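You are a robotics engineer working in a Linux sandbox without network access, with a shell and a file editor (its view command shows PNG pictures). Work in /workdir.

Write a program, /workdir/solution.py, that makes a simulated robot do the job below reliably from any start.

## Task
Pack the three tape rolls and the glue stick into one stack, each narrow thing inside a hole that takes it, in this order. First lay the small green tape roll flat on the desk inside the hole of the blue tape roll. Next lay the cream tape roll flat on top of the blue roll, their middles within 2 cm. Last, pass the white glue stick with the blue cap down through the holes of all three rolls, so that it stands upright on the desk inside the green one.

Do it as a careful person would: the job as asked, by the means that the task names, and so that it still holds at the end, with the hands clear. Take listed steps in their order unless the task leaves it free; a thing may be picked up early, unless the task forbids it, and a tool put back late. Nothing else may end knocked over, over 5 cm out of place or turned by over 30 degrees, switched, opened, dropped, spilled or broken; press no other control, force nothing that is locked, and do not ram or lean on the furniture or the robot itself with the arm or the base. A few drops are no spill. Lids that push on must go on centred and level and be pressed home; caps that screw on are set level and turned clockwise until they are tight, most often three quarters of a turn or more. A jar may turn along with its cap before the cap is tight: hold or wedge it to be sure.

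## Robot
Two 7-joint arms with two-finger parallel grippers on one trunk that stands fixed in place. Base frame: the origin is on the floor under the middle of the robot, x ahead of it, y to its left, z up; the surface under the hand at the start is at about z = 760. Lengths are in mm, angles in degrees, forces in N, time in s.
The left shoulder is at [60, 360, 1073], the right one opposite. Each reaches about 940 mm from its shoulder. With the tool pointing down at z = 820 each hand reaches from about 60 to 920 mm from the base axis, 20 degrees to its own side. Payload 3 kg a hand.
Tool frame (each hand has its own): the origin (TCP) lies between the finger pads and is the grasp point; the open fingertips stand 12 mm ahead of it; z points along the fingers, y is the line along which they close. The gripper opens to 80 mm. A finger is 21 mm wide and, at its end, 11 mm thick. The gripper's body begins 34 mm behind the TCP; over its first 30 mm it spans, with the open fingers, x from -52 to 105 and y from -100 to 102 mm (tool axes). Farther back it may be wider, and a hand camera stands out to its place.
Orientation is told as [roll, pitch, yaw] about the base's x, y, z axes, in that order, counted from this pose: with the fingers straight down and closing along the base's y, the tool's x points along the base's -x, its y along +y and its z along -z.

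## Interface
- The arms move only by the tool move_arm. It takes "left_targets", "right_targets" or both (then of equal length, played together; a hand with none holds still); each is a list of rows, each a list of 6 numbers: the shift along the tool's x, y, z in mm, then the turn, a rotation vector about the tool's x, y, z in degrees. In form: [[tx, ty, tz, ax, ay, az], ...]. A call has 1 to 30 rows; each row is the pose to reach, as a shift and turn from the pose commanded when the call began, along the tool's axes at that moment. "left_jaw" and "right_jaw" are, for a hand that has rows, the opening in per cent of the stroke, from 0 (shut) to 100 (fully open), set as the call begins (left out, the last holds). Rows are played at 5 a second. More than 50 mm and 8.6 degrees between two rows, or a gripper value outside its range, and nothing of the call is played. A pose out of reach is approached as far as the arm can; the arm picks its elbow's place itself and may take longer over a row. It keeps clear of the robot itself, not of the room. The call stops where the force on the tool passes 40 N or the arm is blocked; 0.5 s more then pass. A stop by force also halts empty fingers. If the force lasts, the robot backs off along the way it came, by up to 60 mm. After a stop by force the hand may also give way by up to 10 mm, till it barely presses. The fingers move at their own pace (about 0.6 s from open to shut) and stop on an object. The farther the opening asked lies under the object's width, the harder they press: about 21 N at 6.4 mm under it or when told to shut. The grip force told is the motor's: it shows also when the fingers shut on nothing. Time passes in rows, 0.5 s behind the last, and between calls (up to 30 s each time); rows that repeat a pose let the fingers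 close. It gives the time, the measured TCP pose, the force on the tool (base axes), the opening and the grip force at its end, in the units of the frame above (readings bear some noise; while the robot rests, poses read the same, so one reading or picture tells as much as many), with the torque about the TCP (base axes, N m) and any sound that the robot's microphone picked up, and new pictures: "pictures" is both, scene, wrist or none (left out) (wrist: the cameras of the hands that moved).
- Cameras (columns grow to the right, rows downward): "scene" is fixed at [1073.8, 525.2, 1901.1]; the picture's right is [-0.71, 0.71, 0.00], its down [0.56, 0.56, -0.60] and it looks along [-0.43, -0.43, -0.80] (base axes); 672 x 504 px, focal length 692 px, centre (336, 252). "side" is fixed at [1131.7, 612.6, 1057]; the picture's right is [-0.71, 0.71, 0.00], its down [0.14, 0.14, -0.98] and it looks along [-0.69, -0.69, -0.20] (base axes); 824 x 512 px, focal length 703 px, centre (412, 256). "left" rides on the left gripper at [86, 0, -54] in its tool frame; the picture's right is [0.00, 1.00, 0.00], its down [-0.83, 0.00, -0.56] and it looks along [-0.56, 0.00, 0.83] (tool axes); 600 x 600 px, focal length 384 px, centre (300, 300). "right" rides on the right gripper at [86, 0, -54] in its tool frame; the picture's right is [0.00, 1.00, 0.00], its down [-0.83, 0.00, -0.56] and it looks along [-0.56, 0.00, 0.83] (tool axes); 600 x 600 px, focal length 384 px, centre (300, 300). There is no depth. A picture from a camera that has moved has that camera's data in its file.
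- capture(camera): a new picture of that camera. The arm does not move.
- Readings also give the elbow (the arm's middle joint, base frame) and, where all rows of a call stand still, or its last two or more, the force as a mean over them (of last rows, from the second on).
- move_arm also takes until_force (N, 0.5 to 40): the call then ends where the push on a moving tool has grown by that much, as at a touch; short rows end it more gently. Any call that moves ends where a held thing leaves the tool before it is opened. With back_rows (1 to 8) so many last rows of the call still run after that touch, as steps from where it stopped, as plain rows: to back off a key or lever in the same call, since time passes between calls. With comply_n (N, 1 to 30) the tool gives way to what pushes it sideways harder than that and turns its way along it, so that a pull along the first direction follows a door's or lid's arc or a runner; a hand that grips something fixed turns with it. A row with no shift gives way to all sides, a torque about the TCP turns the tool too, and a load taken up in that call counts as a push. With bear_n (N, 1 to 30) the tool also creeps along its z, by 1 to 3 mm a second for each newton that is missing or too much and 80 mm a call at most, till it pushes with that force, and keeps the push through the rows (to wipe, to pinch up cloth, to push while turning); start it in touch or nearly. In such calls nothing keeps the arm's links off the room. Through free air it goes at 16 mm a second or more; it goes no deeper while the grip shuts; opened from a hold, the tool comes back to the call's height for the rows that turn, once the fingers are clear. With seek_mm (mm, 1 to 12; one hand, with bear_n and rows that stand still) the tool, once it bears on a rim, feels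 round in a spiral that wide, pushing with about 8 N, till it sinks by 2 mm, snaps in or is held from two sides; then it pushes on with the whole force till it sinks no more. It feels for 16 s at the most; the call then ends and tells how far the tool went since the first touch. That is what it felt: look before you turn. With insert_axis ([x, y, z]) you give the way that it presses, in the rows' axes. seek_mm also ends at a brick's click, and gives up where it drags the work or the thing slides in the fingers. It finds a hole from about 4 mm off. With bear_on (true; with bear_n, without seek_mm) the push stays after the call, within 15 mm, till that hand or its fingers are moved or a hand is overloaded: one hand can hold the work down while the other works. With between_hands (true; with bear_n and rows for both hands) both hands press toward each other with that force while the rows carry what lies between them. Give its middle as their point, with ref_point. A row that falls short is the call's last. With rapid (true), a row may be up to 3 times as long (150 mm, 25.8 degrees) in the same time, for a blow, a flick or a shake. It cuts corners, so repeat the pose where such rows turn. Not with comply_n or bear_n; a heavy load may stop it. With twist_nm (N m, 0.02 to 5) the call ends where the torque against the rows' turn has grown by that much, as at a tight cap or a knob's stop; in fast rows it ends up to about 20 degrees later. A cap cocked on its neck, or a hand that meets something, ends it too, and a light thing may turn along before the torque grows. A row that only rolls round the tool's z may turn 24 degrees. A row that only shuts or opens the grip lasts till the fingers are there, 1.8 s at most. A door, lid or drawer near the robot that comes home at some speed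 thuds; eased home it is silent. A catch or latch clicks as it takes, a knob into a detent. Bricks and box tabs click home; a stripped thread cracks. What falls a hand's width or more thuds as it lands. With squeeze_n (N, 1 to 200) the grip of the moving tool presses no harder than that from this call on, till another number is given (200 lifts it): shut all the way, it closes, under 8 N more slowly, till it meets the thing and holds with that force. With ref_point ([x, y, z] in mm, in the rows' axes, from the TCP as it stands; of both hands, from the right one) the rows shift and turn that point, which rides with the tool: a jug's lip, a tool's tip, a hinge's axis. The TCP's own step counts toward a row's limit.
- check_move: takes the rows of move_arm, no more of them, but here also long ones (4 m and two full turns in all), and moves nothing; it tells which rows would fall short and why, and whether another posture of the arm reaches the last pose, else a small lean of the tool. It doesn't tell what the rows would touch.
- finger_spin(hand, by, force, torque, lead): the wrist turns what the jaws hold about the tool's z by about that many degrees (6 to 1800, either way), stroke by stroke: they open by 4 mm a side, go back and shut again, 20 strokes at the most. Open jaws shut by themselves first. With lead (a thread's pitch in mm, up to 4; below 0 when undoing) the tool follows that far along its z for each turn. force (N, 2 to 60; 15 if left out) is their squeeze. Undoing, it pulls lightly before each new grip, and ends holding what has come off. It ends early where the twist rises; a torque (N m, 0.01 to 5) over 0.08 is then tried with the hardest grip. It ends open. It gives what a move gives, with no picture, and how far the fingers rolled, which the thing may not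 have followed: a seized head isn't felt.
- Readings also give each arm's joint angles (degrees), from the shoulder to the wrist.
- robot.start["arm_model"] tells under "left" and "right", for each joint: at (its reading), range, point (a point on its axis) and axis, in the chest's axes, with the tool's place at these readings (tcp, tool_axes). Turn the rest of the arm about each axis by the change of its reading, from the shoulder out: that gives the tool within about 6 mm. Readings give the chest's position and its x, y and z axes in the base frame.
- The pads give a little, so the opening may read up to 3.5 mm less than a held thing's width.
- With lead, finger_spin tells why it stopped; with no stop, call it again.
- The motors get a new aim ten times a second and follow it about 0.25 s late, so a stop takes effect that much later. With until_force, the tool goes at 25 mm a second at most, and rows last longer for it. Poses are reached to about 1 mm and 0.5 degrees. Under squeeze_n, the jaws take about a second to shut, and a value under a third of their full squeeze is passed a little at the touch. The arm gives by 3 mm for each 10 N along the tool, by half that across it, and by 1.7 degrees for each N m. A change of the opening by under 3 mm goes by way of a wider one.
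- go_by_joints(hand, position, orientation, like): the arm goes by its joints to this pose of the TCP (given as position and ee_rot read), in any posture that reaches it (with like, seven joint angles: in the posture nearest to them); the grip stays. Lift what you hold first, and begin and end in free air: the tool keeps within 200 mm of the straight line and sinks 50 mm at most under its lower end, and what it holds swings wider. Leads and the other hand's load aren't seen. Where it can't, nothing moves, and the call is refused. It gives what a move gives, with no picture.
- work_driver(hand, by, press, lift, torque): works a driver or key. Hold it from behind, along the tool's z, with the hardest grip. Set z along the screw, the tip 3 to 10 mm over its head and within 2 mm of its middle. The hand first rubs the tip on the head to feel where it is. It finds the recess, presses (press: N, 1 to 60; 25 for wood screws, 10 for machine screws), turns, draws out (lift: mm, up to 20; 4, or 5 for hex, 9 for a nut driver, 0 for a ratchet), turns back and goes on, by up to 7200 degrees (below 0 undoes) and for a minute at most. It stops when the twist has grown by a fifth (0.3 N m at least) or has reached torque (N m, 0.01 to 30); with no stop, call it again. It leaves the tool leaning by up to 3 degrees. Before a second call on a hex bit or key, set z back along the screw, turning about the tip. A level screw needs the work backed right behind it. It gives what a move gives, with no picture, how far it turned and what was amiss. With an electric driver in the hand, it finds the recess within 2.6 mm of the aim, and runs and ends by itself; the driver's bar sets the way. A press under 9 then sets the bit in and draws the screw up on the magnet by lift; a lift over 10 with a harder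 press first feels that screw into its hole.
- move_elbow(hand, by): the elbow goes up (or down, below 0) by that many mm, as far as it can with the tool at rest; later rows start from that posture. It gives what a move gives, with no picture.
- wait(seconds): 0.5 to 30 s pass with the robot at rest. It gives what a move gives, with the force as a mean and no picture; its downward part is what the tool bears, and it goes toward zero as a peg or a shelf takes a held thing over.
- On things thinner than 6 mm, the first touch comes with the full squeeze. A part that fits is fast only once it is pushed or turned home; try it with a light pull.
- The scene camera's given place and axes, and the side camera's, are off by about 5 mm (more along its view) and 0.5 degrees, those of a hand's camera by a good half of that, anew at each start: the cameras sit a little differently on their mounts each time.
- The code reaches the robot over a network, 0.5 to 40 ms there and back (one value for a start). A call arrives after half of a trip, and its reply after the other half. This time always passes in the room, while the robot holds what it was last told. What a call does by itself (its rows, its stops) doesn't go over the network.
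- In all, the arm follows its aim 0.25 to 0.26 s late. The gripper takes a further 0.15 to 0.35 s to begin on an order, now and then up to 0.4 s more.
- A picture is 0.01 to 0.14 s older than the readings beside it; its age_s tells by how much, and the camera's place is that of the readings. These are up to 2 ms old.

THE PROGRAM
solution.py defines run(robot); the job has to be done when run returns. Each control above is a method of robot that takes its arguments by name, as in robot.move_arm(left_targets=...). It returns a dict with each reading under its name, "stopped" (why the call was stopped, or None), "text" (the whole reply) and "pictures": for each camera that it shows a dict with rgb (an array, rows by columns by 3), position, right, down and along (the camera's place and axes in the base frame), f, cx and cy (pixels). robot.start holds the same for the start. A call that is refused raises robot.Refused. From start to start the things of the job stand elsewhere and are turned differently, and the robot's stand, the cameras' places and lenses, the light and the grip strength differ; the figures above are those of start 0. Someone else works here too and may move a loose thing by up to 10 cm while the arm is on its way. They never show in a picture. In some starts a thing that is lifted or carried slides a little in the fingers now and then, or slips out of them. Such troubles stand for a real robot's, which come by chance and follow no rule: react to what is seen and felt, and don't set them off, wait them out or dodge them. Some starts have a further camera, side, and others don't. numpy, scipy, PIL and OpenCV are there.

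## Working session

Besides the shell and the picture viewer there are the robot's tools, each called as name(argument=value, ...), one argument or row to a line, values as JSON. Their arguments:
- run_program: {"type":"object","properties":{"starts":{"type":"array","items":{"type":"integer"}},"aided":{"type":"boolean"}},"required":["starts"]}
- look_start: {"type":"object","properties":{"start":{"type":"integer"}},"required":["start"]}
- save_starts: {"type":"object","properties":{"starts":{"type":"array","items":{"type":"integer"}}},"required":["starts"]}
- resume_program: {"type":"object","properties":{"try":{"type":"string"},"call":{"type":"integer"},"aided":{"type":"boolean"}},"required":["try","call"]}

Start 0 reads:
t: 0.0
left_position: [546.1, 134.4, 1055.0]
left_ee_rot: [0.0, 0.0, 0.0]
left_wrist_force: [-0.1, -0.2, -0.6]
left_torque: [0.01, 0.0, 0.01]
left_finger_gap: 80.1
left_finger_force: 0.0
left_joint angles: [20.4, -1.0, 4.5, 122.2, 0.1, 58.8, 24.8]
left_elbow: [130.6, 324.0, 1389.0]
right_position: [568.0, -340.1, 965.1]
right_ee_rot: [0.0, 0.0, 0.0]
right_wrist_force: [-0.5, -0.3, 0.1]
right_torque: [-0.02, 0.0, 0.01]
right_finger_gap: 80.0
right_finger_force: 0.2
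right_joint angles: [2.6, 1.6, -0.4, 133.6, 0.0, 44.8, 2.3]
right_elbow: [151.7, -356.7, 1384.3]
chest position: [0.0, 0.2, 1073.1]
chest axes: [[1.0, -0.0002, 0.0], [0.0002, 1.0, 0.0], [0.0, 0.0, 1.0]]
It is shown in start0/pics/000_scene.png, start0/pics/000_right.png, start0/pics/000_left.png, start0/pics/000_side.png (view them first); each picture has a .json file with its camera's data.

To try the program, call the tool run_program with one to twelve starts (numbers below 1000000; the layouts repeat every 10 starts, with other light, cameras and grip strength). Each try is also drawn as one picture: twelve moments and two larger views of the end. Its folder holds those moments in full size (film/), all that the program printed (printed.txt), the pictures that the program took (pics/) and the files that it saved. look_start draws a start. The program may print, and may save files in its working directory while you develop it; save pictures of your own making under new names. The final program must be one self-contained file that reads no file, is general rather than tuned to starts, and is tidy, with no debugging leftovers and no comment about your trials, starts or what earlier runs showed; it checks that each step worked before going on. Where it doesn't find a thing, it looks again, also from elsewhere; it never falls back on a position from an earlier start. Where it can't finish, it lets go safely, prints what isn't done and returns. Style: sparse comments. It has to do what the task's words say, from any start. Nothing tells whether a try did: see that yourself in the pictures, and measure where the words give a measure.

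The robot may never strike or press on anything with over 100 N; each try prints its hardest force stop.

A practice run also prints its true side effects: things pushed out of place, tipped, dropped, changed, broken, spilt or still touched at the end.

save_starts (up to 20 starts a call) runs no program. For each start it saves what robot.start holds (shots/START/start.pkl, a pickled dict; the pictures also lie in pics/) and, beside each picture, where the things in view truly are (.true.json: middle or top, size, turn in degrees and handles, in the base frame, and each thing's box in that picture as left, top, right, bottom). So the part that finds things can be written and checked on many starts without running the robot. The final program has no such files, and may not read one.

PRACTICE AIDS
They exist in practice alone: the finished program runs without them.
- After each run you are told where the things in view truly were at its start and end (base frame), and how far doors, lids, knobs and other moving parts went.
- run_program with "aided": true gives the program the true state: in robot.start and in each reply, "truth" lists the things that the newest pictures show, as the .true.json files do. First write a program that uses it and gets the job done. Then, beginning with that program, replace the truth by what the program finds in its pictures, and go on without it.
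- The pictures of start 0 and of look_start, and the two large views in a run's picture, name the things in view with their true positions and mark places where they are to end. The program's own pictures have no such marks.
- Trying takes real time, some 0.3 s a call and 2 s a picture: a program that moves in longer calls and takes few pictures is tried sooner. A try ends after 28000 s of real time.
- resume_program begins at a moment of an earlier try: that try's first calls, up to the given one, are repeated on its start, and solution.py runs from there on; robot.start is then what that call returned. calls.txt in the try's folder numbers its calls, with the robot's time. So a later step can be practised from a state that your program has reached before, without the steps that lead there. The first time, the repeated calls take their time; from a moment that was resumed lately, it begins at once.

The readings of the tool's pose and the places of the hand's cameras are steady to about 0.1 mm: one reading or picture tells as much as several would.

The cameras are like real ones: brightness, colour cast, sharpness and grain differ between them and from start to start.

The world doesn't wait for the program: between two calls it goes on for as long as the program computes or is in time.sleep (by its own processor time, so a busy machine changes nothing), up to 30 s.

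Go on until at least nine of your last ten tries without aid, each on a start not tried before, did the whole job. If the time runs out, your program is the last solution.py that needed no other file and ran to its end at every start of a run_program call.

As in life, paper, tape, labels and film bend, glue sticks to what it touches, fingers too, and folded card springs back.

```bash
cd /workdir; ls -laR . | head -50; for f in start0/pics/*.json; do echo $f; cat $f; echo; done; nproc; free -g
```

```text
.:
total 16
drwxr-xr-x  4 agent agent 4096 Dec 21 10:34 .
drwxr-xr-x 22 root  root  4096 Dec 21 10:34 ..
drwxr-xr-x  2 agent agent 4096 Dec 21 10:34 pics
drwxr-xr-x  3 agent agent 4096 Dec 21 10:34 start0

./pics:
total 8
drwxr-xr-x 2 agent agent 4096 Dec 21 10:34 .
drwxr-xr-x 4 agent agent 4096 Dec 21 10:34 ..

./start0:
total 12
drwxr-xr-x 3 agent agent 4096 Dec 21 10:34 .
drwxr-xr-x 4 agent agent 4096 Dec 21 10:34 ..
drwxr-xr-x 2 agent agent 4096 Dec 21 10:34 pics

./start0/pics:
total 1952
drwxr-xr-x 2 agent agent   4096 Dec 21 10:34 .
drwxr-xr-x 3 agent agent   4096 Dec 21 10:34 ..
-rw-r--r-- 1 agent agent    191 Jan  1  1970 000_left.json
-rw-r--r-- 1 agent agent 441918 Jan  1  1970 000_left.png
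-rw-r--r-- 1 agent agent    194 Jan  1  1970 000_right.json
-rw-r--r-- 1 agent agent 469565 Jan  1  1970 000_right.png
-rw-r--r-- 1 agent agent    197 Jan  1  1970 000_scene.json
-rw-r--r-- 1 agent agent 523015 Jan  1  1970 000_scene.png
-rw-r--r-- 1 agent agent    196 Jan  1  1970 000_side.json
-rw-r--r-- 1 agent agent 535138 Jan  1  1970 000_side.png
start0/pics/000_left.json
{"position": [461.0, 134.4, 1109.0], "right": [-0.0005, 1.0, 0.0003], "down": [0.8265, 0.0003, 0.563], "along": [0.563, 0.0006, -0.8265], "f": 383.8, "cx": 300.0, "cy": 300.0, "age_s": 0.017}
start0/pics/000_right.json
{"position": [481.3, -340.4, 1019.0], "right": [-0.0006, 1.0, 0.0003], "down": [0.8265, 0.0003, 0.5628], "along": [0.5628, 0.0005, -0.8265], "f": 383.8, "cx": 300.0, "cy": 300.0, "age_s": 0.035}
start0/pics/000_scene.json
{"position": [1073.8, 525.2, 1901.1], "right": [-0.7071, 0.7071, 0.0], "down": [0.5647, 0.5648, -0.6017], "along": [-0.4255, -0.4255, -0.7987], "f": 692.4, "cx": 336.0, "cy": 252.0, "age_s": 0.051}
start0/pics/000_side.json
{"position": [1131.7, 612.6, 1057.0], "right": [-0.707, 0.7072, 0.0], "down": [0.1394, 0.1394, -0.9804], "along": [-0.6933, -0.6931, -0.1972], "f": 703.4, "cx": 412.0, "cy": 256.0, "age_s": 0.027}
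2
               total        used        free      shared  buff/cache   available
Mem:               3           0           3           0           0           3
Swap:              0           0           0
```

View /workdir/start0/pics/000_scene.png

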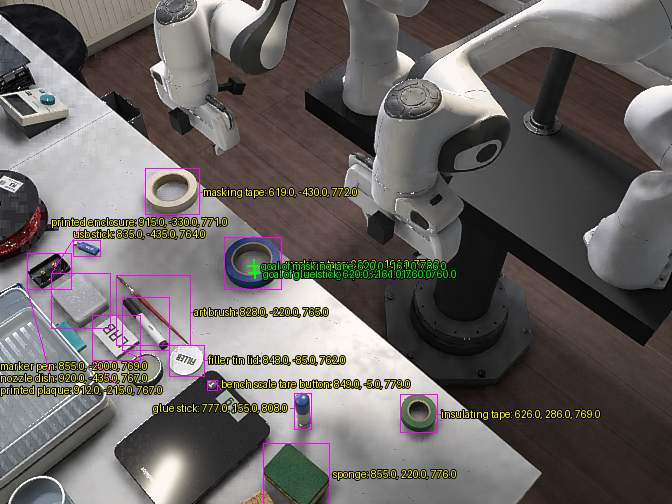

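View /workdir/start0/pics/000_right.png

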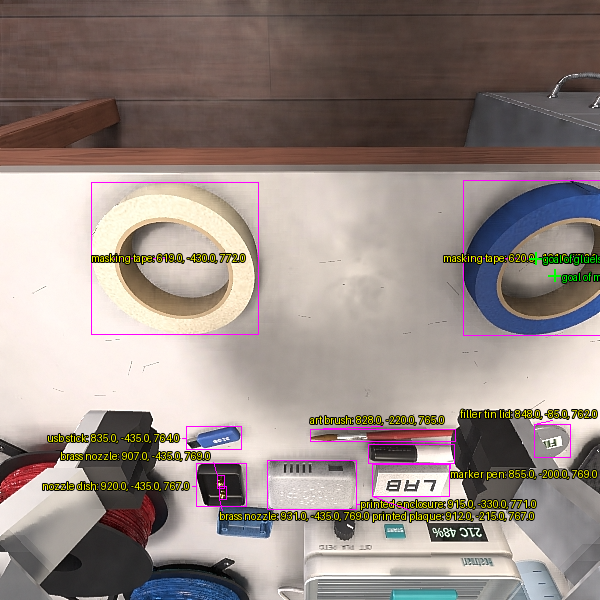

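View /workdir/start0/pics/000_left.png

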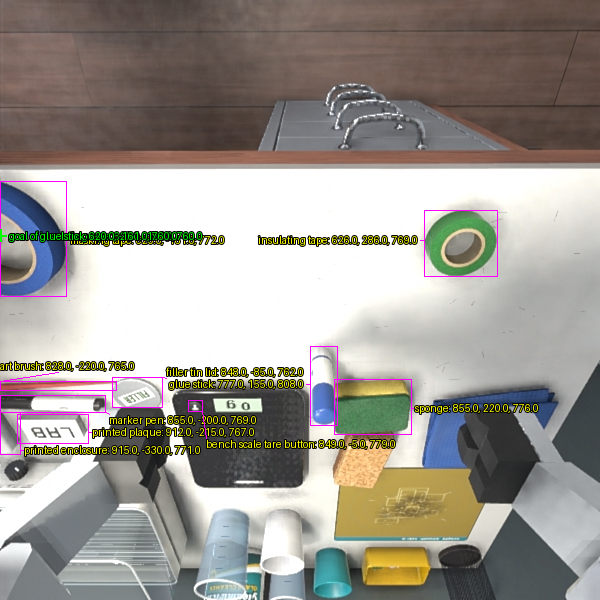

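View /workdir/start0/pics/000_side.png

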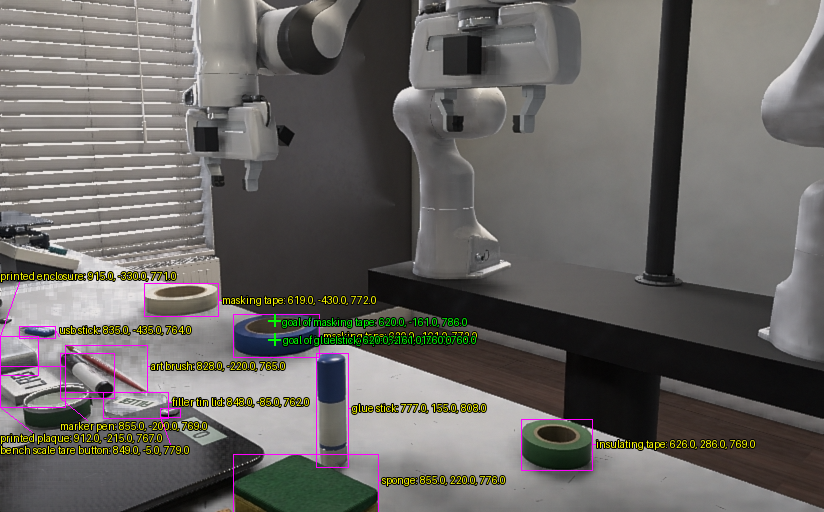

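save_starts(
  starts=[0,1,2,3,4,5,6,7,8,9,10,11,12,13,14,15,16,17,18,19],
)

```text
shots/0: start.pkl, pics/000_scene.true.json, pics/000_right.true.json, pics/000_left.true.json, pics/000_side.true.json
shots/1: start.pkl, pics/000_scene.true.json, pics/000_right.true.json, pics/000_left.true.json, pics/000_side.true.json
shots/2: start.pkl, pics/000_scene.true.json, pics/000_right.true.json, pics/000_left.true.json, pics/000_side.true.json
shots/3: start.pkl, pics/000_scene.true.json, pics/000_right.true.json, pics/000_left.true.json, pics/000_side.true.json
shots/4: start.pkl, pics/000_scene.true.json, pics/000_right.true.json, pics/000_left.true.json, pics/000_side.true.json
shots/5: start.pkl, pics/000_scene.true.json, pics/000_right.true.json, pics/000_left.true.json, pics/000_side.true.json
shots/6: start.pkl, pics/000_scene.true.json, pics/000_right.true.json, pics/000_left.true.json, pics/000_side.true.json
shots/7: start.pkl, pics/000_scene.true.json, pics/000_right.true.json, pics/000_left.true.json, pics/000_side.true.json
shots/8: start.pkl, pics/000_scene.true.json, pics/000_right.true.json, pics/000_left.true.json, pics/000_side.true.json
shots/9: start.pkl, pics/000_scene.true.json, pics/000_right.true.json, pics/000_left.true.json, pics/000_side.true.json
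shots/10: start.pkl, pics/000_scene.true.json, pics/000_right.true.json, pics/000_left.true.json, pics/000_side.true.json
shots/11: start.pkl, pics/000_scene.true.json, pics/000_right.true.json, pics/000_left.true.json, pics/000_side.true.json
shots/12: start.pkl, pics/000_scene.true.json, pics/000_right.true.json, pics/000_left.true.json, pics/000_side.true.json
shots/13: start.pkl, pics/000_scene.true.json, pics/000_right.true.json, pics/000_left.true.json, pics/000_side.true.json
shots/14: start.pkl, pics/000_scene.true.json, pics/000_right.true.json, pics/000_left.true.json, pics/000_side.true.json
shots/15: start.pkl, pics/000_scene.true.json, pics/000_right.true.json, pics/000_left.true.json, pics/000_side.true.json
shots/16: start.pkl, pics/000_scene.true.json, pics/000_right.true.json, pics/000_left.true.json, pics/000_side.true.json
shots/17: start.pkl, pics/000_scene.true.json, pics/000_right.true.json, pics/000_left.true.json, pics/000_side.true.json
shots/18: start.pkl, pics/000_scene.true.json, pics/000_right.true.json, pics/000_left.true.json, pics/000_side.true.json
shots/19: start.pkl, pics/000_scene.true.json, pics/000_right.true.json, pics/000_left.true.json, pics/000_side.true.json
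```

```bash
cd /workdir; ls shots/0 shots/0/pics; cat shots/0/pics/000_scene.true.json; echo; python3 -c "
import pickle
d=pickle.load(open('shots/0/start.pkl','rb'))
for k,v in d.items():
    if k=='pictures':
        for c,p in v.items(): print(c,{a:(b if a!='rgb' else (b.shape,b.dtype)) for a,b in p.items()})
    else: print(k,repr(v))
"; python3 -c "import cv2,scipy,numpy,sys;print(cv2.__version__,scipy.__version__,numpy.__version__,sys.version)"; pip list 2>/dev/null
```

```text
shots/0:
pics
start.pkl

shots/0/pics:
000_left.json
000_left.png
000_left.true.json
000_right.json
000_right.png
000_right.true.json
000_scene.json
000_scene.png
000_scene.true.json
000_side.json
000_side.png
000_side.true.json
{"time_s": 0.0, "things": [{"name": "insulating tape", "centre": [626.0, 286.0, 769.0], "size": [62.0, 62.0, 19.0], "yaw": 1.0, "tilt": 0, "foot_top_z": [760.0, 779.0], "box": [400, 394, 437, 432]}, {"name": "desk top", "top": [950.0, -150.0, 760.0], "size": [1200.0, 760.0], "yaw": -90.0}, {"name": "masking tape", "centre": [619.0, -430.0, 772.0], "size": [112.0, 112.0, 25.0], "yaw": -31.0, "tilt": 0, "foot_top_z": [760.0, 785.0], "box": [145, 168, 199, 214]}, {"name": "masking tape", "centre": [620.0, -161.0, 772.0], "size": [112.0, 112.0, 25.0], "yaw": -90.0, "tilt": 0, "foot_top_z": [760.0, 785.0], "box": [224, 237, 281, 289]}, {"name": "glue stick", "centre": [777.0, 155.0, 808.0], "size": [25.0, 24.0, 97.0], "yaw": 9.0, "tilt": 0, "foot_top_z": [760.0, 857.0], "box": [294, 393, 311, 429]}, {"name": "usb stick", "centre": [835.0, -435.0, 764.0], "size": [58.0, 18.0, 9.0], "yaw": -70.0, "tilt": 0, "foot_top_z": [760.0, 769.0], "box": [73, 240, 100, 256]}, {"name": "art brush", "centre": [828.0, -220.0, 765.0], "size": [225.0, 9.0, 10.0], "yaw": -88.0, "tilt": 0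, "foot_top_z": [760.0, 770.0], "box": [116, 275, 190, 345]}, {"name": "marker pen", "centre": [855.0, -200.0, 769.0], "size": [135.0, 20.0, 18.0], "yaw": -93.0, "tilt": 0, "foot_top_z": [760.0, 778.0], "box": [122, 297, 169, 350]}, {"name": "printed enclosure", "centre": [915.0, -330.0, 771.0], "size": [100.0, 70.0, 22.0], "yaw": -90.0, "tilt": 0, "foot_top_z": [760.0, 782.0], "box": [51, 273, 110, 328]}, {"name": "brass nozzle", "centre": [907.0, -435.0, 769.0], "size": [8.0, 7.0, 11.0], "yaw": -90.0, "tilt": 0, "foot_top_z": [764.0, 775.0]}, {"name": "nozzle dish", "centre": [920.0, -435.0, 767.0], "size": [70.0, 50.0, 14.0], "yaw": 0.0, "tilt": 0, "foot_top_z": [760.0, 774.0], "box": [27, 253, 71, 289]}, {"name": "printed plaque", "centre": [912.0, -215.0, 767.0], "size": [80.0, 50.0, 14.0], "yaw": -90.0, "tilt": 0, "foot_top_z": [760.0, 773.0], "box": [92, 315, 140, 360]}, {"name": "brass nozzle", "centre": [931.0, -435.0, 769.0], "size": [8.0, 7.0, 11.0], "yaw": -90.0, "tilt": 0, "foot_top_z": [764.0, 775.0]}, {"name": "sponge", "centre": [855.0, 220.0, 776.0], "corners": [[889.0, 178.0, 763.0], [881.0, 267.0, 763.0], [821.0, 262.0, 777.0], [829.0, 173.0, 789.0]], "top_z": 792.0, "box": [263, 443, 329, 504]}, {"name": "filler tin lid", "centre": [848.0, -85.0, 762.0], "size": [63.0, 61.0, 5.0], "yaw": -65.0, "tilt": 0, "foot_top_z": [760.0, 765.0], "box": [169, 345, 204, 376]}, {"name": "bench scale tare button", "centre": [849.0, -5.0, 779.0], "handles": [[849.0, -5.0, 781.0]], "moves": "slides", "axis": [0.0, 0.0, -1.0], "now": -0.0, "shut_open": [0.0, 2.0], "box": [207, 380, 217, 390]}]}
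stopped None
text 't: 0.0\nleft_position: [546.1, 134.4, 1055.0]\nleft_ee_rot: [0.0, 0.0, 0.0]\nleft_wrist_force: [-0.1, -0.2, -0.6]\nleft_torque: [0.01, 0.0, 0.01]\nleft_finger_gap: 80.1\nleft_finger_force: 0.0\nleft_joint angles: [20.4, -1.0, 4.5, 122.2, 0.1, 58.8, 24.8]\nleft_elbow: [130.6, 324.0, 1389.0]\nright_position: [568.0, -340.1, 965.1]\nright_ee_rot: [0.0, 0.0, 0.0]\nright_wrist_force: [-0.5, -0.3, 0.1]\nright_torque: [-0.02, 0.0, 0.01]\nright_finger_gap: 80.0\nright_finger_force: 0.2\nright_joint angles: [2.6, 1.6, -0.4, 133.6, 0.0, 44.8, 2.3]\nright_elbow: [151.7, -356.7, 1384.3]\nchest position: [0.0, 0.2, 1073.1]\nchest axes: [[1.0, -0.0002, 0.0], [0.0002, 1.0, 0.0], [0.0, 0.0, 1.0]]'
t 0.0
left_position [546.1, 134.4, 1055.0]
left_ee_rot [0.0, 0.0, 0.0]
left_wrist_force [-0.1, -0.2, -0.6]
left_torque [0.01, 0.0, 0.01]
left_finger_gap 80.1
left_finger_force 0.0
left_joint angles [20.4, -1.0, 4.5, 122.2, 0.1, 58.8, 24.8]
left_elbow [130.6, 324.0, 1389.0]
right_position [568.0, -340.1, 965.1]
right_ee_rot [0.0, 0.0, 0.0]
right_wrist_force [-0.5, -0.3, 0.1]
right_torque [-0.02, 0.0, 0.01]
right_finger_gap 80.0
right_finger_force 0.2
right_joint angles [2.6, 1.6, -0.4, 133.6, 0.0, 44.8, 2.3]
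right_elbow [151.7, -356.7, 1384.3]
chest position [0.0, 0.2, 1073.1]
chest axes [[1.0, -0.0002, 0.0], [0.0002, 1.0, 0.0], [0.0, 0.0, 1.0]]
scene {'position': array([1073.8,  525.2, 1901.1]), 'right': array([-0.7071,  0.7071,  0.    ]), 'down': array([ 0.5647,  0.5648, -0.6017]), 'along': array([-0.4255, -0.4255, -0.7987]), 'f': 692.4, 'cx': 336.0, 'cy': 252.0, 'age_s': 0.051, 'rgb': ((504, 672, 3), dtype('uint8'))}
right {'position': array([ 481.3, -340.4, 1019. ]), 'right': array([-6.e-04,  1.e+00,  3.e-04]), 'down': array([8.265e-01, 3.000e-04, 5.628e-01]), 'along': array([ 5.628e-01,  5.000e-04, -8.265e-01]), 'f': 383.8, 'cx': 300.0, 'cy': 300.0, 'age_s': 0.035, 'rgb': ((600, 600, 3), dtype('uint8'))}
left {'position': array([ 461. ,  134.4, 1109. ]), 'right': array([-5.e-04,  1.e+00,  3.e-04]), 'down': array([8.265e-01, 3.000e-04, 5.630e-01]), 'along': array([ 5.630e-01,  6.000e-04, -8.265e-01]), 'f': 383.8, 'cx': 300.0, 'cy': 300.0, 'age_s': 0.017, 'rgb': ((600, 600, 3), dtype('uint8'))}
side {'position': array([1131.7,  612.6, 1057. ]), 'right': array([-0.707 ,  0.7072,  0.    ]), 'down': array([ 0.1394,  0.1394, -0.9804]), 'along': array([-0.6933, -0.6931, -0.1972]), 'f': 703.4, 'cx': 412.0, 'cy': 256.0, 'age_s': 0.027, 'rgb': ((512, 824, 3), dtype('uint8'))}
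arm_model {'left': {'at': [20.39, -1.03, 4.47, 122.24, 0.09, 58.79, 24.79], 'range': [[-164.0, 164.0], [-99.0, 99.0], [-164.0, 164.0], [6.0, 174.0], [-164.0, 164.0], [-33.0, 179.0], [-209.0, 119.0]], 'point': [[60.0, 360.0, 0.0], [60.0, 360.0, 0.0], [54.7, 362.0, 315.9], [129.5, 327.3, 317.4], [466.4, 171.4, 189.0], [466.4, 171.4, 189.0], [546.3, 134.5, 82.0]], 'axis': [[0.0, 0.0, -1.0], [0.3484, 0.9373, 0.0], [0.0168, -0.0062, -0.9998], [0.4204, 0.9073, 0.0014], [-0.7763, 0.3589, 0.5182], [0.4197, 0.9077, 0.0], [0.0, 0.0, 1.0]], 'slides': [False, False, False, False, False, False, False], 'tcp': [546.3, 134.5, -18.0], 'tool_axes': [[-1.0, 0.0003, 0.0], [0.0003, 1.0, 0.0], [0.0, 0.0, -1.0]]}, 'right': {'at': [2.61, 1.64, -0.36, 133.58, 0.01, 44.79, 2.26], 'range': [[-164.0, 164.0], [-99.0, 99.0], [-164.0, 164.0], [6.0, 174.0], [-164.0, 164.0], [-33.0, 179.0], [-209.0, 119.0]], 'point': [[60.0, -360.0, 0.0], [60.0, -360.0, 0.0], [69.0, -359.6, 315.9], [151.4, -356.3, 313.5], [480.2, -343.4, 99.1], [480.2, -343.4, 99.1], [568.1, -340.0, -7.9]], 'axis': [[0.0, 0.0, 1.0], [-0.0456, 0.999, 0.0], [0.0285, 0.0013, 0.9996], [-0.0393, 0.9992, -0.0002], [0.7039, 0.0276, -0.7098], [-0.0391, 0.9992, 0.0], [0.0, 0.0, -1.0]], 'slides': [False, False, False, False, False, False, False], 'tcp': [568.1, -340.0, -107.9], 'tool_axes': [[-1.0, 0.0002, 0.0], [0.0002, 1.0, 0.0], [0.0, 0.0, -1.0]]}}
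4.12.0 1.16.1 2.3.5 3.13.15 (main, Aug  5 2026, 12:25:43) [GCC 15.3.0]
```

```bash
cd /workdir; python3 -c "
import pickle,json,glob
for s in range(20):
    d=pickle.load(open(f'shots/{s}/start.pkl','rb'))
    print('==',s,list(d['pictures']),d['left_position'],d['left_ee_rot'],d['right_position'],d['right_ee_rot'],d['chest position'],d['chest axes'][0], d['pictures']['scene']['position'],d['pictures']['scene']['f'],d['pictures']['left']['f'])
    seen={}
    for f in glob.glob(f'shots/{s}/pics/*.true.json'):
        for t in json.load(open(f))['things']:
            if any(w in t['name'] for w in ('tape','glue','desk')):
                seen.setdefault((t['name'],str(t.get('centre',t.get('top'))),str(t['size']),t.get('yaw'),t.get('tilt'),str(t.get('foot_top_z'))),[]).append(f.split('_')[1].split('.')[0])
    for k,v in sorted(seen.items()): print('   ',k,v)
"
python3 - <<'E'
from PIL import Image
for name,rng in (('a',range(0,6)),('b',range(6,12))):
    W=Image.new('RGB',(672*3,504*2))
    for i,s in enumerate(rng):
        W.paste(Image.open(f'/workdir/shots/{s}/pics/000_scene.png').convert('RGB').resize((672,504)),((i%3)*672,(i//3)*504))
    W.save(f'/workdir/pics/scenes_{name}.png')
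E
```

```text
== 0 ['scene', 'right', 'left', 'side'] [546.1, 134.4, 1055.0] [0.0, 0.0, 0.0] [568.0, -340.1, 965.1] [0.0, 0.0, 0.0] [0.0, 0.2, 1073.1] [1.0, -0.0002, 0.0] [1073.8  525.2 1901.1] 692.4 383.8
    ('desk top', '[950.0, -150.0, 760.0]', '[1200.0, 760.0]', -90.0, None, 'None') ['side', 'scene', 'right', 'left']
    ('glue stick', '[777.0, 155.0, 808.0]', '[25.0, 24.0, 97.0]', 9.0, 0, '[760.0, 857.0]') ['side', 'scene', 'right', 'left']
    ('insulating tape', '[626.0, 286.0, 769.0]', '[62.0, 62.0, 19.0]', 1.0, 0, '[760.0, 779.0]') ['side', 'scene', 'right', 'left']
    ('masking tape', '[619.0, -430.0, 772.0]', '[112.0, 112.0, 25.0]', -31.0, 0, '[760.0, 785.0]') ['side', 'scene', 'right', 'left']
    ('masking tape', '[620.0, -161.0, 772.0]', '[112.0, 112.0, 25.0]', -90.0, 0, '[760.0, 785.0]') ['side', 'scene', 'right', 'left']
== 1 ['scene', 'right', 'left', 'side'] [580.9, 111.6, 1017.4] [0.0, 0.0, 0.0] [500.1, -304.5, 966.5] [0.0, 0.0, 0.0] [0.0, 0.1, 1073.1] [1.0, -0.0002, 0.0] [1118.8   94.1 1473. ] 689.2 383.8
    ('desk top', '[900.0, -150.0, 760.0]', '[1200.0, 760.0]', -90.0, None, 'None') ['side', 'scene', 'right', 'left']
    ('glue stick', '[583.0, 178.0, 808.0]', '[25.0, 24.0, 97.0]', 60.0, 0, '[760.0, 857.0]') ['side', 'scene', 'right', 'left']
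    ('insulating tape', '[541.0, 46.0, 769.0]', '[62.0, 62.0, 19.0]', 146.0, 0, '[760.0, 779.0]') ['side', 'scene', 'right', 'left']
    ('masking tape', '[597.0, -82.0, 772.0]', '[112.0, 112.0, 25.0]', -90.0, 0, '[760.0, 785.0]') ['side', 'scene', 'right', 'left']
    ('masking tape', '[627.0, -390.0, 772.0]', '[112.0, 112.0, 25.0]', 104.0, 0, '[760.0, 785.0]') ['side', 'scene', 'right', 'left']
== 2 ['scene', 'right', 'left', 'side'] [592.3, 244.9, 1044.2] [0.0, 0.0, 0.0] [527.3, -264.1, 1066.8] [0.0, 0.0, 0.0] [-0.0, 0.1, 1073.1] [1.0, -0.0002, 0.0] [ 997.7  855.2 1573.8] 692.4 383.8
    ('desk top', '[900.0, -100.0, 760.0]', '[1200.0, 760.0]', -90.0, None, 'None') ['side', 'scene', 'right', 'left']
    ('glue stick', '[701.0, 289.0, 808.0]', '[25.0, 24.0, 97.0]', -101.0, 0, '[760.0, 857.0]') ['side', 'scene', 'right', 'left']
    ('insulating tape', '[621.0, 50.0, 769.0]', '[62.0, 62.0, 19.0]', 91.0, 0, '[760.0, 779.0]') ['side', 'scene', 'right', 'left']
    ('masking tape', '[603.0, -345.0, 772.0]', '[112.0, 112.0, 25.0]', 171.0, 0, '[760.0, 785.0]') ['side', 'scene', 'right', 'left']
    ('masking tape', '[654.0, -85.0, 772.0]', '[112.0, 112.0, 25.0]', -90.0, 0, '[760.0, 785.0]') ['side', 'scene', 'right', 'left']
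== 3 ['scene', 'right', 'left', 'side'] [562.4, 25.6, 1006.2] [0.0, 0.0, 0.0] [416.4, -387.2, 1041.9] [0.0, 0.0, 0.0] [0.2, 0.1, 1073.1] [1.0, 0.0, 0.0] [ 855.2 -808.7 1469.5] 526.5 383.8
    ('desk top', '[900.0, -200.0, 760.0]', '[1200.0, 760.0]', -90.0, None, 'None') ['side', 'scene', 'right', 'left']
    ('glue stick', '[644.0, -53.0, 808.0]', '[25.0, 24.0, 97.0]', -23.0, 0, '[760.0, 857.0]') ['side', 'scene', 'right', 'left']
    ('insulating tape', '[694.0, 62.0, 769.0]', '[62.0, 62.0, 19.0]', 11.0, 0, '[760.0, 779.0]') ['side', 'scene', 'right', 'left']
    ('masking tape', '[578.0, -547.0, 772.0]', '[112.0, 112.0, 25.0]', 0.0, 0, '[760.0, 785.0]') ['side', 'scene', 'right', 'left']
    ('masking tape', '[615.0, -159.0, 772.0]', '[112.0, 112.0, 25.0]', -90.0, 0, '[760.0, 785.0]') ['side', 'scene', 'right', 'left']
== 4 ['scene', 'right', 'left', 'side'] [611.1, 160.8, 970.5] [0.0, 0.0, 0.0] [585.7, -364.5, 995.9] [0.0, 0.0, 0.0] [0.1, 0.1, 1073.1] [1.0, 0.0, 0.0] [1029.7  370.7 1492.6] 535.9 383.8
    ('desk top', '[950.0, -200.0, 760.0]', '[1200.0, 760.0]', -90.0, None, 'None') ['side', 'scene', 'right', 'left']
    ('glue stick', '[783.0, 158.0, 808.0]', '[25.0, 24.0, 97.0]', -4.0, 0, '[760.0, 857.0]') ['side', 'scene', 'right', 'left']
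    ('insulating tape', '[768.0, 1.0, 769.0]', '[62.0, 62.0, 19.0]', 2.0, 0, '[760.0, 779.0]') ['side', 'scene', 'right', 'left']
    ('masking tape', '[700.0, -524.0, 772.0]', '[112.0, 112.0, 25.0]', -167.0, 0, '[760.0, 785.0]') ['side', 'scene', 'right', 'left']
    ('masking tape', '[706.0, -219.0, 772.0]', '[112.0, 112.0, 25.0]', -90.0, 0, '[760.0, 785.0]') ['side', 'scene', 'right', 'left']
== 5 ['scene', 'right', 'left', 'side'] [575.6, 199.1, 1035.3] [0.0, 0.0, 0.0] [467.5, -286.2, 971.9] [0.0, 0.0, 0.0] [-0.1, 0.0, 1072.9] [1.0, -0.0002, 0.0] [ 862.8 -769.1 1368. ] 514.7 383.8
    ('desk top', '[900.0, -100.0, 760.0]', '[1200.0, 760.0]', -90.0, None, 'None') ['side', 'scene', 'right', 'left']
    ('glue stick', '[620.0, 290.0, 808.0]', '[25.0, 24.0, 97.0]', -70.0, 0, '[760.0, 857.0]') ['side', 'scene', 'right', 'left']
    ('insulating tape', '[677.0, 127.0, 769.0]', '[62.0, 62.0, 19.0]', 32.0, 0, '[760.0, 779.0]') ['side', 'scene', 'right', 'left']
    ('masking tape', '[604.0, -402.0, 772.0]', '[112.0, 112.0, 25.0]', 170.0, 0, '[760.0, 785.0]') ['side', 'scene', 'right', 'left']
    ('masking tape', '[658.0, -139.0, 772.0]', '[112.0, 112.0, 25.0]', -90.0, 0, '[760.0, 785.0]') ['side', 'scene', 'right', 'left']
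== 6 ['scene', 'right', 'left', 'side'] [534.1, 175.6, 982.3] [0.0, 0.0, 0.0] [482.2, -370.2, 1066.1] [0.0, 0.0, 0.0] [0.1, 0.1, 1073.0] [1.0, 0.0, 0.0] [ 989.9  783.3 1544.5] 692.4 383.8
    ('desk top', '[900.0, -200.0, 760.0]', '[1200.0, 760.0]', -90.0, None, 'None') ['side', 'scene', 'right', 'left']
    ('glue stick', '[540.0, 147.0, 808.0]', '[25.0, 24.0, 97.0]', 158.0, 0, '[760.0, 857.0]') ['side', 'scene', 'right', 'left']
    ('insulating tape', '[551.0, -36.0, 769.0]', '[62.0, 62.0, 19.0]', -85.0, 0, '[760.0, 779.0]') ['side', 'scene', 'right', 'left']
    ('masking tape', '[573.0, -325.0, 772.0]', '[112.0, 112.0, 25.0]', -134.0, 0, '[760.0, 785.0]') ['side', 'scene', 'right', 'left']
    ('masking tape', '[689.0, -143.0, 772.0]', '[112.0, 112.0, 25.0]', -90.0, 0, '[760.0, 785.0]') ['side', 'scene', 'right', 'left']
== 7 ['scene', 'right', 'left', 'side'] [428.4, 561.5, 1023.0] [0.0, 0.0, 0.0] [438.3, -292.8, 1027.2] [0.0, 0.0, 0.0] [-0.0, 0.1, 1073.0] [1.0, -0.0002, 0.0] [ 931.  -831.2 1467.9] 465.0 383.8
    ('desk top', '[950.0, -150.0, 760.0]', '[1200.0, 760.0]', -90.0, None, 'None') ['side', 'scene', 'right', 'left']
    ('glue stick', '[660.0, 89.0, 808.0]', '[25.0, 24.0, 97.0]', 149.0, 0, '[760.0, 857.0]') ['side', 'scene', 'right', 'left']
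    ('insulating tape', '[762.0, 67.0, 769.0]', '[62.0, 62.0, 19.0]', -127.0, 0, '[760.0, 779.0]') ['side', 'scene', 'right', 'left']
    ('masking tape', '[652.0, -483.0, 772.0]', '[112.0, 112.0, 25.0]', -144.0, 0, '[760.0, 785.0]') ['side', 'scene', 'right', 'left']
    ('masking tape', '[656.0, -267.0, 772.0]', '[112.0, 112.0, 25.0]', -90.0, 0, '[760.0, 785.0]') ['side', 'scene', 'right', 'left']
== 8 ['scene', 'right', 'left', 'side'] [501.9, 164.0, 1072.1] [0.0, 0.0, 0.0] [590.7, -278.8, 1047.0] [0.0, 0.0, 0.0] [-0.1, 0.1, 1073.0] [1.0, -0.0002, 0.0] [  -7.5 -998.3 1671.8] 692.4 383.8
    ('desk top', '[900.0, -200.0, 760.0]', '[1200.0, 760.0]', -90.0, None, 'None') ['side', 'scene', 'right', 'left']
    ('glue stick', '[691.0, 19.0, 808.0]', '[25.0, 24.0, 97.0]', -95.0, 0, '[760.0, 857.0]') ['side', 'scene', 'right', 'left']
    ('insulating tape', '[541.0, 117.0, 769.0]', '[62.0, 62.0, 19.0]', -141.0, 0, '[760.0, 779.0]') ['side', 'scene', 'right', 'left']
    ('masking tape', '[585.0, -19.0, 772.0]', '[112.0, 112.0, 25.0]', -90.0, 0, '[760.0, 785.0]') ['side', 'scene', 'right', 'left']
    ('masking tape', '[600.0, -455.0, 772.0]', '[112.0, 112.0, 25.0]', 139.0, 0, '[760.0, 785.0]') ['side', 'scene', 'right', 'left']
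== 9 ['scene', 'right', 'left', 'side'] [480.5, 212.6, 1058.2] [0.0, 0.0, 0.0] [619.0, -228.0, 963.2] [0.0, 0.0, 0.0] [0.1, 0.1, 1073.0] [1.0, -0.0002, 0.0] [ 820.8  588.4 1391.5] 558.1 383.8
    ('desk top', '[950.0, -150.0, 760.0]', '[1200.0, 760.0]', -90.0, None, 'None') ['side', 'scene', 'right', 'left']
    ('glue stick', '[644.0, 234.0, 808.0]', '[25.0, 24.0, 97.0]', 61.0, 0, '[760.0, 857.0]') ['side', 'scene', 'right', 'left']
    ('insulating tape', '[735.0, 220.0, 769.0]', '[62.0, 62.0, 19.0]', 133.0, 0, '[760.0, 779.0]') ['side', 'scene', 'right', 'left']
    ('masking tape', '[680.0, -260.0, 772.0]', '[112.0, 112.0, 25.0]', -169.0, 0, '[760.0, 785.0]') ['side', 'scene', 'right', 'left']
    ('masking tape', '[734.0, -50.0, 772.0]', '[112.0, 112.0, 25.0]', -90.0, 0, '[760.0, 785.0]') ['side', 'scene', 'right', 'left']
== 10 ['scene', 'right', 'left', 'side'] [503.5, 171.9, 1028.1] [0.0, 0.0, 0.0] [593.5, -346.5, 1051.1] [0.0, 0.0, 0.0] [0.0, 0.1, 1073.0] [1.0, -0.0002, 0.0] [1115.3  393.7 1470.8] 599.3 383.8
    ('desk top', '[950.0, -150.0, 760.0]', '[1200.0, 760.0]', -90.0, None, 'None') ['side', 'scene', 'right', 'left']
    ('glue stick', '[777.0, 155.0, 808.0]', '[25.0, 24.0, 97.0]', 9.0, 0, '[760.0, 857.0]') ['side', 'scene', 'right', 'left']
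    ('insulating tape', '[626.0, 286.0, 769.0]', '[62.0, 62.0, 19.0]', 1.0, 0, '[760.0, 779.0]') ['side', 'scene', 'right', 'left']
    ('masking tape', '[619.0, -430.0, 772.0]', '[112.0, 112.0, 25.0]', -31.0, 0, '[760.0, 785.0]') ['side', 'scene', 'right', 'left']
    ('masking tape', '[620.0, -161.0, 772.0]', '[112.0, 112.0, 25.0]', -90.0, 0, '[760.0, 785.0]') ['side', 'scene', 'right', 'left']
== 11 ['scene', 'right', 'left', 'side'] [600.4, 203.2, 1024.0] [0.0, 0.0, 0.0] [446.7, -256.9, 1061.5] [0.0, 0.0, 0.0] [-0.1, -0.1, 1073.1] [1.0, -0.0002, 0.0] [1091.6  134.8 1485.4] 692.4 383.8
    ('desk top', '[900.0, -150.0, 760.0]', '[1200.0, 760.0]', -90.0, None, 'None') ['side', 'scene', 'right', 'left']
    ('glue stick', '[583.0, 178.0, 808.0]', '[25.0, 24.0, 97.0]', 60.0, 0, '[760.0, 857.0]') ['side', 'scene', 'right', 'left']
    ('insulating tape', '[541.0, 46.0, 769.0]', '[62.0, 62.0, 19.0]', 146.0, 0, '[760.0, 779.0]') ['side', 'scene', 'right', 'left']
    ('masking tape', '[597.0, -82.0, 772.0]', '[112.0, 112.0, 25.0]', -90.0, 0, '[760.0, 785.0]') ['side', 'scene', 'right', 'left']
    ('masking tape', '[627.0, -390.0, 772.0]', '[112.0, 112.0, 25.0]', 104.0, 0, '[760.0, 785.0]') ['side', 'scene', 'right', 'left']
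== 12 ['scene', 'right', 'left', 'side'] [590.1, 232.7, 1070.7] [0.0, 0.0, 0.0] [476.3, -267.2, 1064.8] [0.0, 0.0, 0.0] [0.1, -0.0, 1072.9] [1.0, 0.0, 0.0] [1105.   335.9 1435.1] 637.1 383.8
    ('desk top', '[900.0, -100.0, 760.0]', '[1200.0, 760.0]', -90.0, None, 'None') ['side', 'scene', 'right', 'left']
    ('glue stick', '[701.0, 289.0, 808.0]', '[25.0, 24.0, 97.0]', -101.0, 0, '[760.0, 857.0]') ['side', 'scene', 'right', 'left']
    ('insulating tape', '[621.0, 50.0, 769.0]', '[62.0, 62.0, 19.0]', 91.0, 0, '[760.0, 779.0]') ['side', 'scene', 'right', 'left']
    ('masking tape', '[603.0, -345.0, 772.0]', '[112.0, 112.0, 25.0]', 171.0, 0, '[760.0, 785.0]') ['side', 'scene', 'right', 'left']
    ('masking tape', '[654.0, -85.0, 772.0]', '[112.0, 112.0, 25.0]', -90.0, 0, '[760.0, 785.0]') ['side', 'scene', 'right', 'left']
== 13 ['scene', 'right', 'left', 'side'] [632.7, 36.2, 977.7] [0.0, 0.0, 0.0] [581.7, -379.9, 996.1] [0.0, 0.0, 0.0] [0.0, 0.1, 1072.8] [1.0, 0.0, 0.0] [1073.5  144.4 1461.9] 587.3 383.8
    ('desk top', '[900.0, -200.0, 760.0]', '[1200.0, 760.0]', -90.0, None, 'None') ['side', 'scene', 'right', 'left']
    ('glue stick', '[644.0, -53.0, 808.0]', '[25.0, 24.0, 97.0]', -23.0, 0, '[760.0, 857.0]') ['side', 'scene', 'right', 'left']
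    ('insulating tape', '[694.0, 62.0, 769.0]', '[62.0, 62.0, 19.0]', 11.0, 0, '[760.0, 779.0]') ['side', 'scene', 'right', 'left']
    ('masking tape', '[578.0, -547.0, 772.0]', '[112.0, 112.0, 25.0]', 0.0, 0, '[760.0, 785.0]') ['side', 'scene', 'right', 'left']
    ('masking tape', '[615.0, -159.0, 772.0]', '[112.0, 112.0, 25.0]', -90.0, 0, '[760.0, 785.0]') ['side', 'scene', 'right', 'left']
== 14 ['scene', 'right', 'left', 'side'] [654.9, 111.3, 1069.2] [0.0, 0.0, 0.0] [502.6, -434.2, 1010.4] [0.0, 0.0, 0.0] [-0.0, 0.2, 1073.0] [1.0, 0.0, 0.0] [1142.1  365.3 1396.2] 631.8 383.8
    ('desk top', '[950.0, -200.0, 760.0]', '[1200.0, 760.0]', -90.0, None, 'None') ['side', 'scene', 'right', 'left']
    ('glue stick', '[783.0, 158.0, 808.0]', '[25.0, 24.0, 97.0]', -4.0, 0, '[760.0, 857.0]') ['side', 'scene', 'right', 'left']
    ('insulating tape', '[768.0, 1.0, 769.0]', '[62.0, 62.0, 19.0]', 2.0, 0, '[760.0, 779.0]') ['side', 'scene', 'right', 'left']
    ('masking tape', '[700.0, -524.0, 772.0]', '[112.0, 112.0, 25.0]', -167.0, 0, '[760.0, 785.0]') ['side', 'scene', 'right', 'left']
    ('masking tape', '[706.0, -219.0, 772.0]', '[112.0, 112.0, 25.0]', -90.0, 0, '[760.0, 785.0]') ['side', 'scene', 'right', 'left']
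== 15 ['scene', 'right', 'left', 'side'] [508.7, 167.9, 1008.8] [0.0, 0.0, -0.1] [477.7, -308.7, 1041.8] [0.0, 0.0, 0.0] [-0.0, -0.0, 1073.0] [1.0, -0.0002, 0.0] [1140.1  236.3 1485. ] 585.8 383.8
    ('desk top', '[900.0, -100.0, 760.0]', '[1200.0, 760.0]', -90.0, None, 'None') ['side', 'scene', 'right', 'left']
    ('glue stick', '[620.0, 290.0, 808.0]', '[25.0, 24.0, 97.0]', -70.0, 0, '[760.0, 857.0]') ['side', 'scene', 'right', 'left']
    ('insulating tape', '[677.0, 127.0, 769.0]', '[62.0, 62.0, 19.0]', 32.0, 0, '[760.0, 779.0]') ['side', 'scene', 'right', 'left']
    ('masking tape', '[604.0, -402.0, 772.0]', '[112.0, 112.0, 25.0]', 170.0, 0, '[760.0, 785.0]') ['side', 'scene', 'right', 'left']
    ('masking tape', '[658.0, -139.0, 772.0]', '[112.0, 112.0, 25.0]', -90.0, 0, '[760.0, 785.0]') ['side', 'scene', 'right', 'left']
== 16 ['scene', 'right', 'left', 'side'] [610.0, 103.7, 1053.5] [0.0, 0.0, 0.0] [463.6, -289.6, 996.1] [0.0, 0.0, 0.0] [-0.0, -0.0, 1073.1] [1.0, -0.0002, 0.0] [ 253.8  529.7 1390.9] 671.2 383.8
    ('desk top', '[900.0, -200.0, 760.0]', '[1200.0, 760.0]', -90.0, None, 'None') ['side', 'scene', 'right', 'left']
    ('glue stick', '[540.0, 147.0, 808.0]', '[25.0, 24.0, 97.0]', 157.0, 0, '[760.0, 857.0]') ['side', 'scene', 'right', 'left']
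    ('insulating tape', '[551.0, -36.0, 769.0]', '[62.0, 62.0, 19.0]', -85.0, 0, '[760.0, 779.0]') ['side', 'scene', 'right', 'left']
    ('masking tape', '[573.0, -325.0, 772.0]', '[112.0, 112.0, 25.0]', -134.0, 0, '[760.0, 785.0]') ['side', 'scene', 'right', 'left']
    ('masking tape', '[689.0, -143.0, 772.0]', '[112.0, 112.0, 25.0]', -90.0, 0, '[760.0, 785.0]') ['side', 'scene', 'right', 'left']
== 17 ['scene', 'right', 'left', 'side'] [534.7, 619.6, 967.9] [0.0, 0.0, 0.0] [530.9, -412.8, 1063.5] [0.0, 0.0, 0.0] [-0.1, -0.0, 1073.0] [1.0, 0.0, 0.0] [ 804.4  865.8 1557. ] 692.4 383.8
    ('desk top', '[950.0, -150.0, 760.0]', '[1200.0, 760.0]', -90.0, None, 'None') ['side', 'scene', 'right', 'left']
    ('glue stick', '[660.0, 89.0, 808.0]', '[25.0, 24.0, 97.0]', 149.0, 0, '[760.0, 857.0]') ['side', 'scene', 'right', 'left']
    ('insulating tape', '[762.0, 67.0, 769.0]', '[62.0, 62.0, 19.0]', -127.0, 0, '[760.0, 779.0]') ['side', 'scene', 'right', 'left']
    ('masking tape', '[652.0, -483.0, 772.0]', '[112.0, 112.0, 25.0]', -144.0, 0, '[760.0, 785.0]') ['side', 'scene', 'right', 'left']
    ('masking tape', '[656.0, -267.0, 772.0]', '[112.0, 112.0, 25.0]', -90.0, 0, '[760.0, 785.0]') ['side', 'scene', 'right', 'left']
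== 18 ['scene', 'right', 'left', 'side'] [620.1, 126.9, 1019.3] [0.0, 0.0, 0.0] [577.5, -393.9, 1043.3] [0.0, 0.0, 0.0] [-0.0, 0.1, 1073.0] [1.0, -0.0002, 0.0] [ 877.8 -507.2 1631.6] 473.1 383.8
    ('desk top', '[900.0, -200.0, 760.0]', '[1200.0, 760.0]', -90.0, None, 'None') ['side', 'scene', 'right', 'left']
    ('glue stick', '[691.0, 19.0, 808.0]', '[25.0, 24.0, 97.0]', -95.0, 0, '[760.0, 857.0]') ['side', 'scene', 'right', 'left']
    ('insulating tape', '[541.0, 117.0, 769.0]', '[62.0, 62.0, 19.0]', -141.0, 0, '[760.0, 779.0]') ['side', 'scene', 'right', 'left']
    ('masking tape', '[585.0, -19.0, 772.0]', '[112.0, 112.0, 25.0]', -90.0, 0, '[760.0, 785.0]') ['side', 'scene', 'right', 'left']
    ('masking tape', '[600.0, -455.0, 772.0]', '[112.0, 112.0, 25.0]', 139.0, 0, '[760.0, 785.0]') ['side', 'scene', 'right', 'left']
== 19 ['scene', 'right', 'left', 'side'] [528.2, 261.2, 1034.2] [0.0, 0.0, 0.0] [482.9, -215.7, 1064.1] [0.0, 0.0, 0.0] [0.1, -0.1, 1073.0] [1.0, -0.0002, 0.0] [ 948.2 -589.8 1388.7] 536.2 383.8
    ('desk top', '[950.0, -150.0, 760.0]', '[1200.0, 760.0]', -90.0, None, 'None') ['side', 'scene', 'right', 'left']
    ('glue stick', '[644.0, 234.0, 808.0]', '[25.0, 24.0, 97.0]', 61.0, 0, '[760.0, 857.0]') ['side', 'scene', 'right', 'left']
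    ('insulating tape', '[735.0, 220.0, 769.0]', '[62.0, 62.0, 19.0]', 133.0, 0, '[760.0, 779.0]') ['side', 'scene', 'right', 'left']
    ('masking tape', '[680.0, -260.0, 772.0]', '[112.0, 112.0, 25.0]', -169.0, 0, '[760.0, 785.0]') ['side', 'scene', 'right', 'left']
    ('masking tape', '[734.0, -50.0, 772.0]', '[112.0, 112.0, 25.0]', -90.0, 0, '[760.0, 785.0]') ['side', 'scene', 'right', 'left']
```

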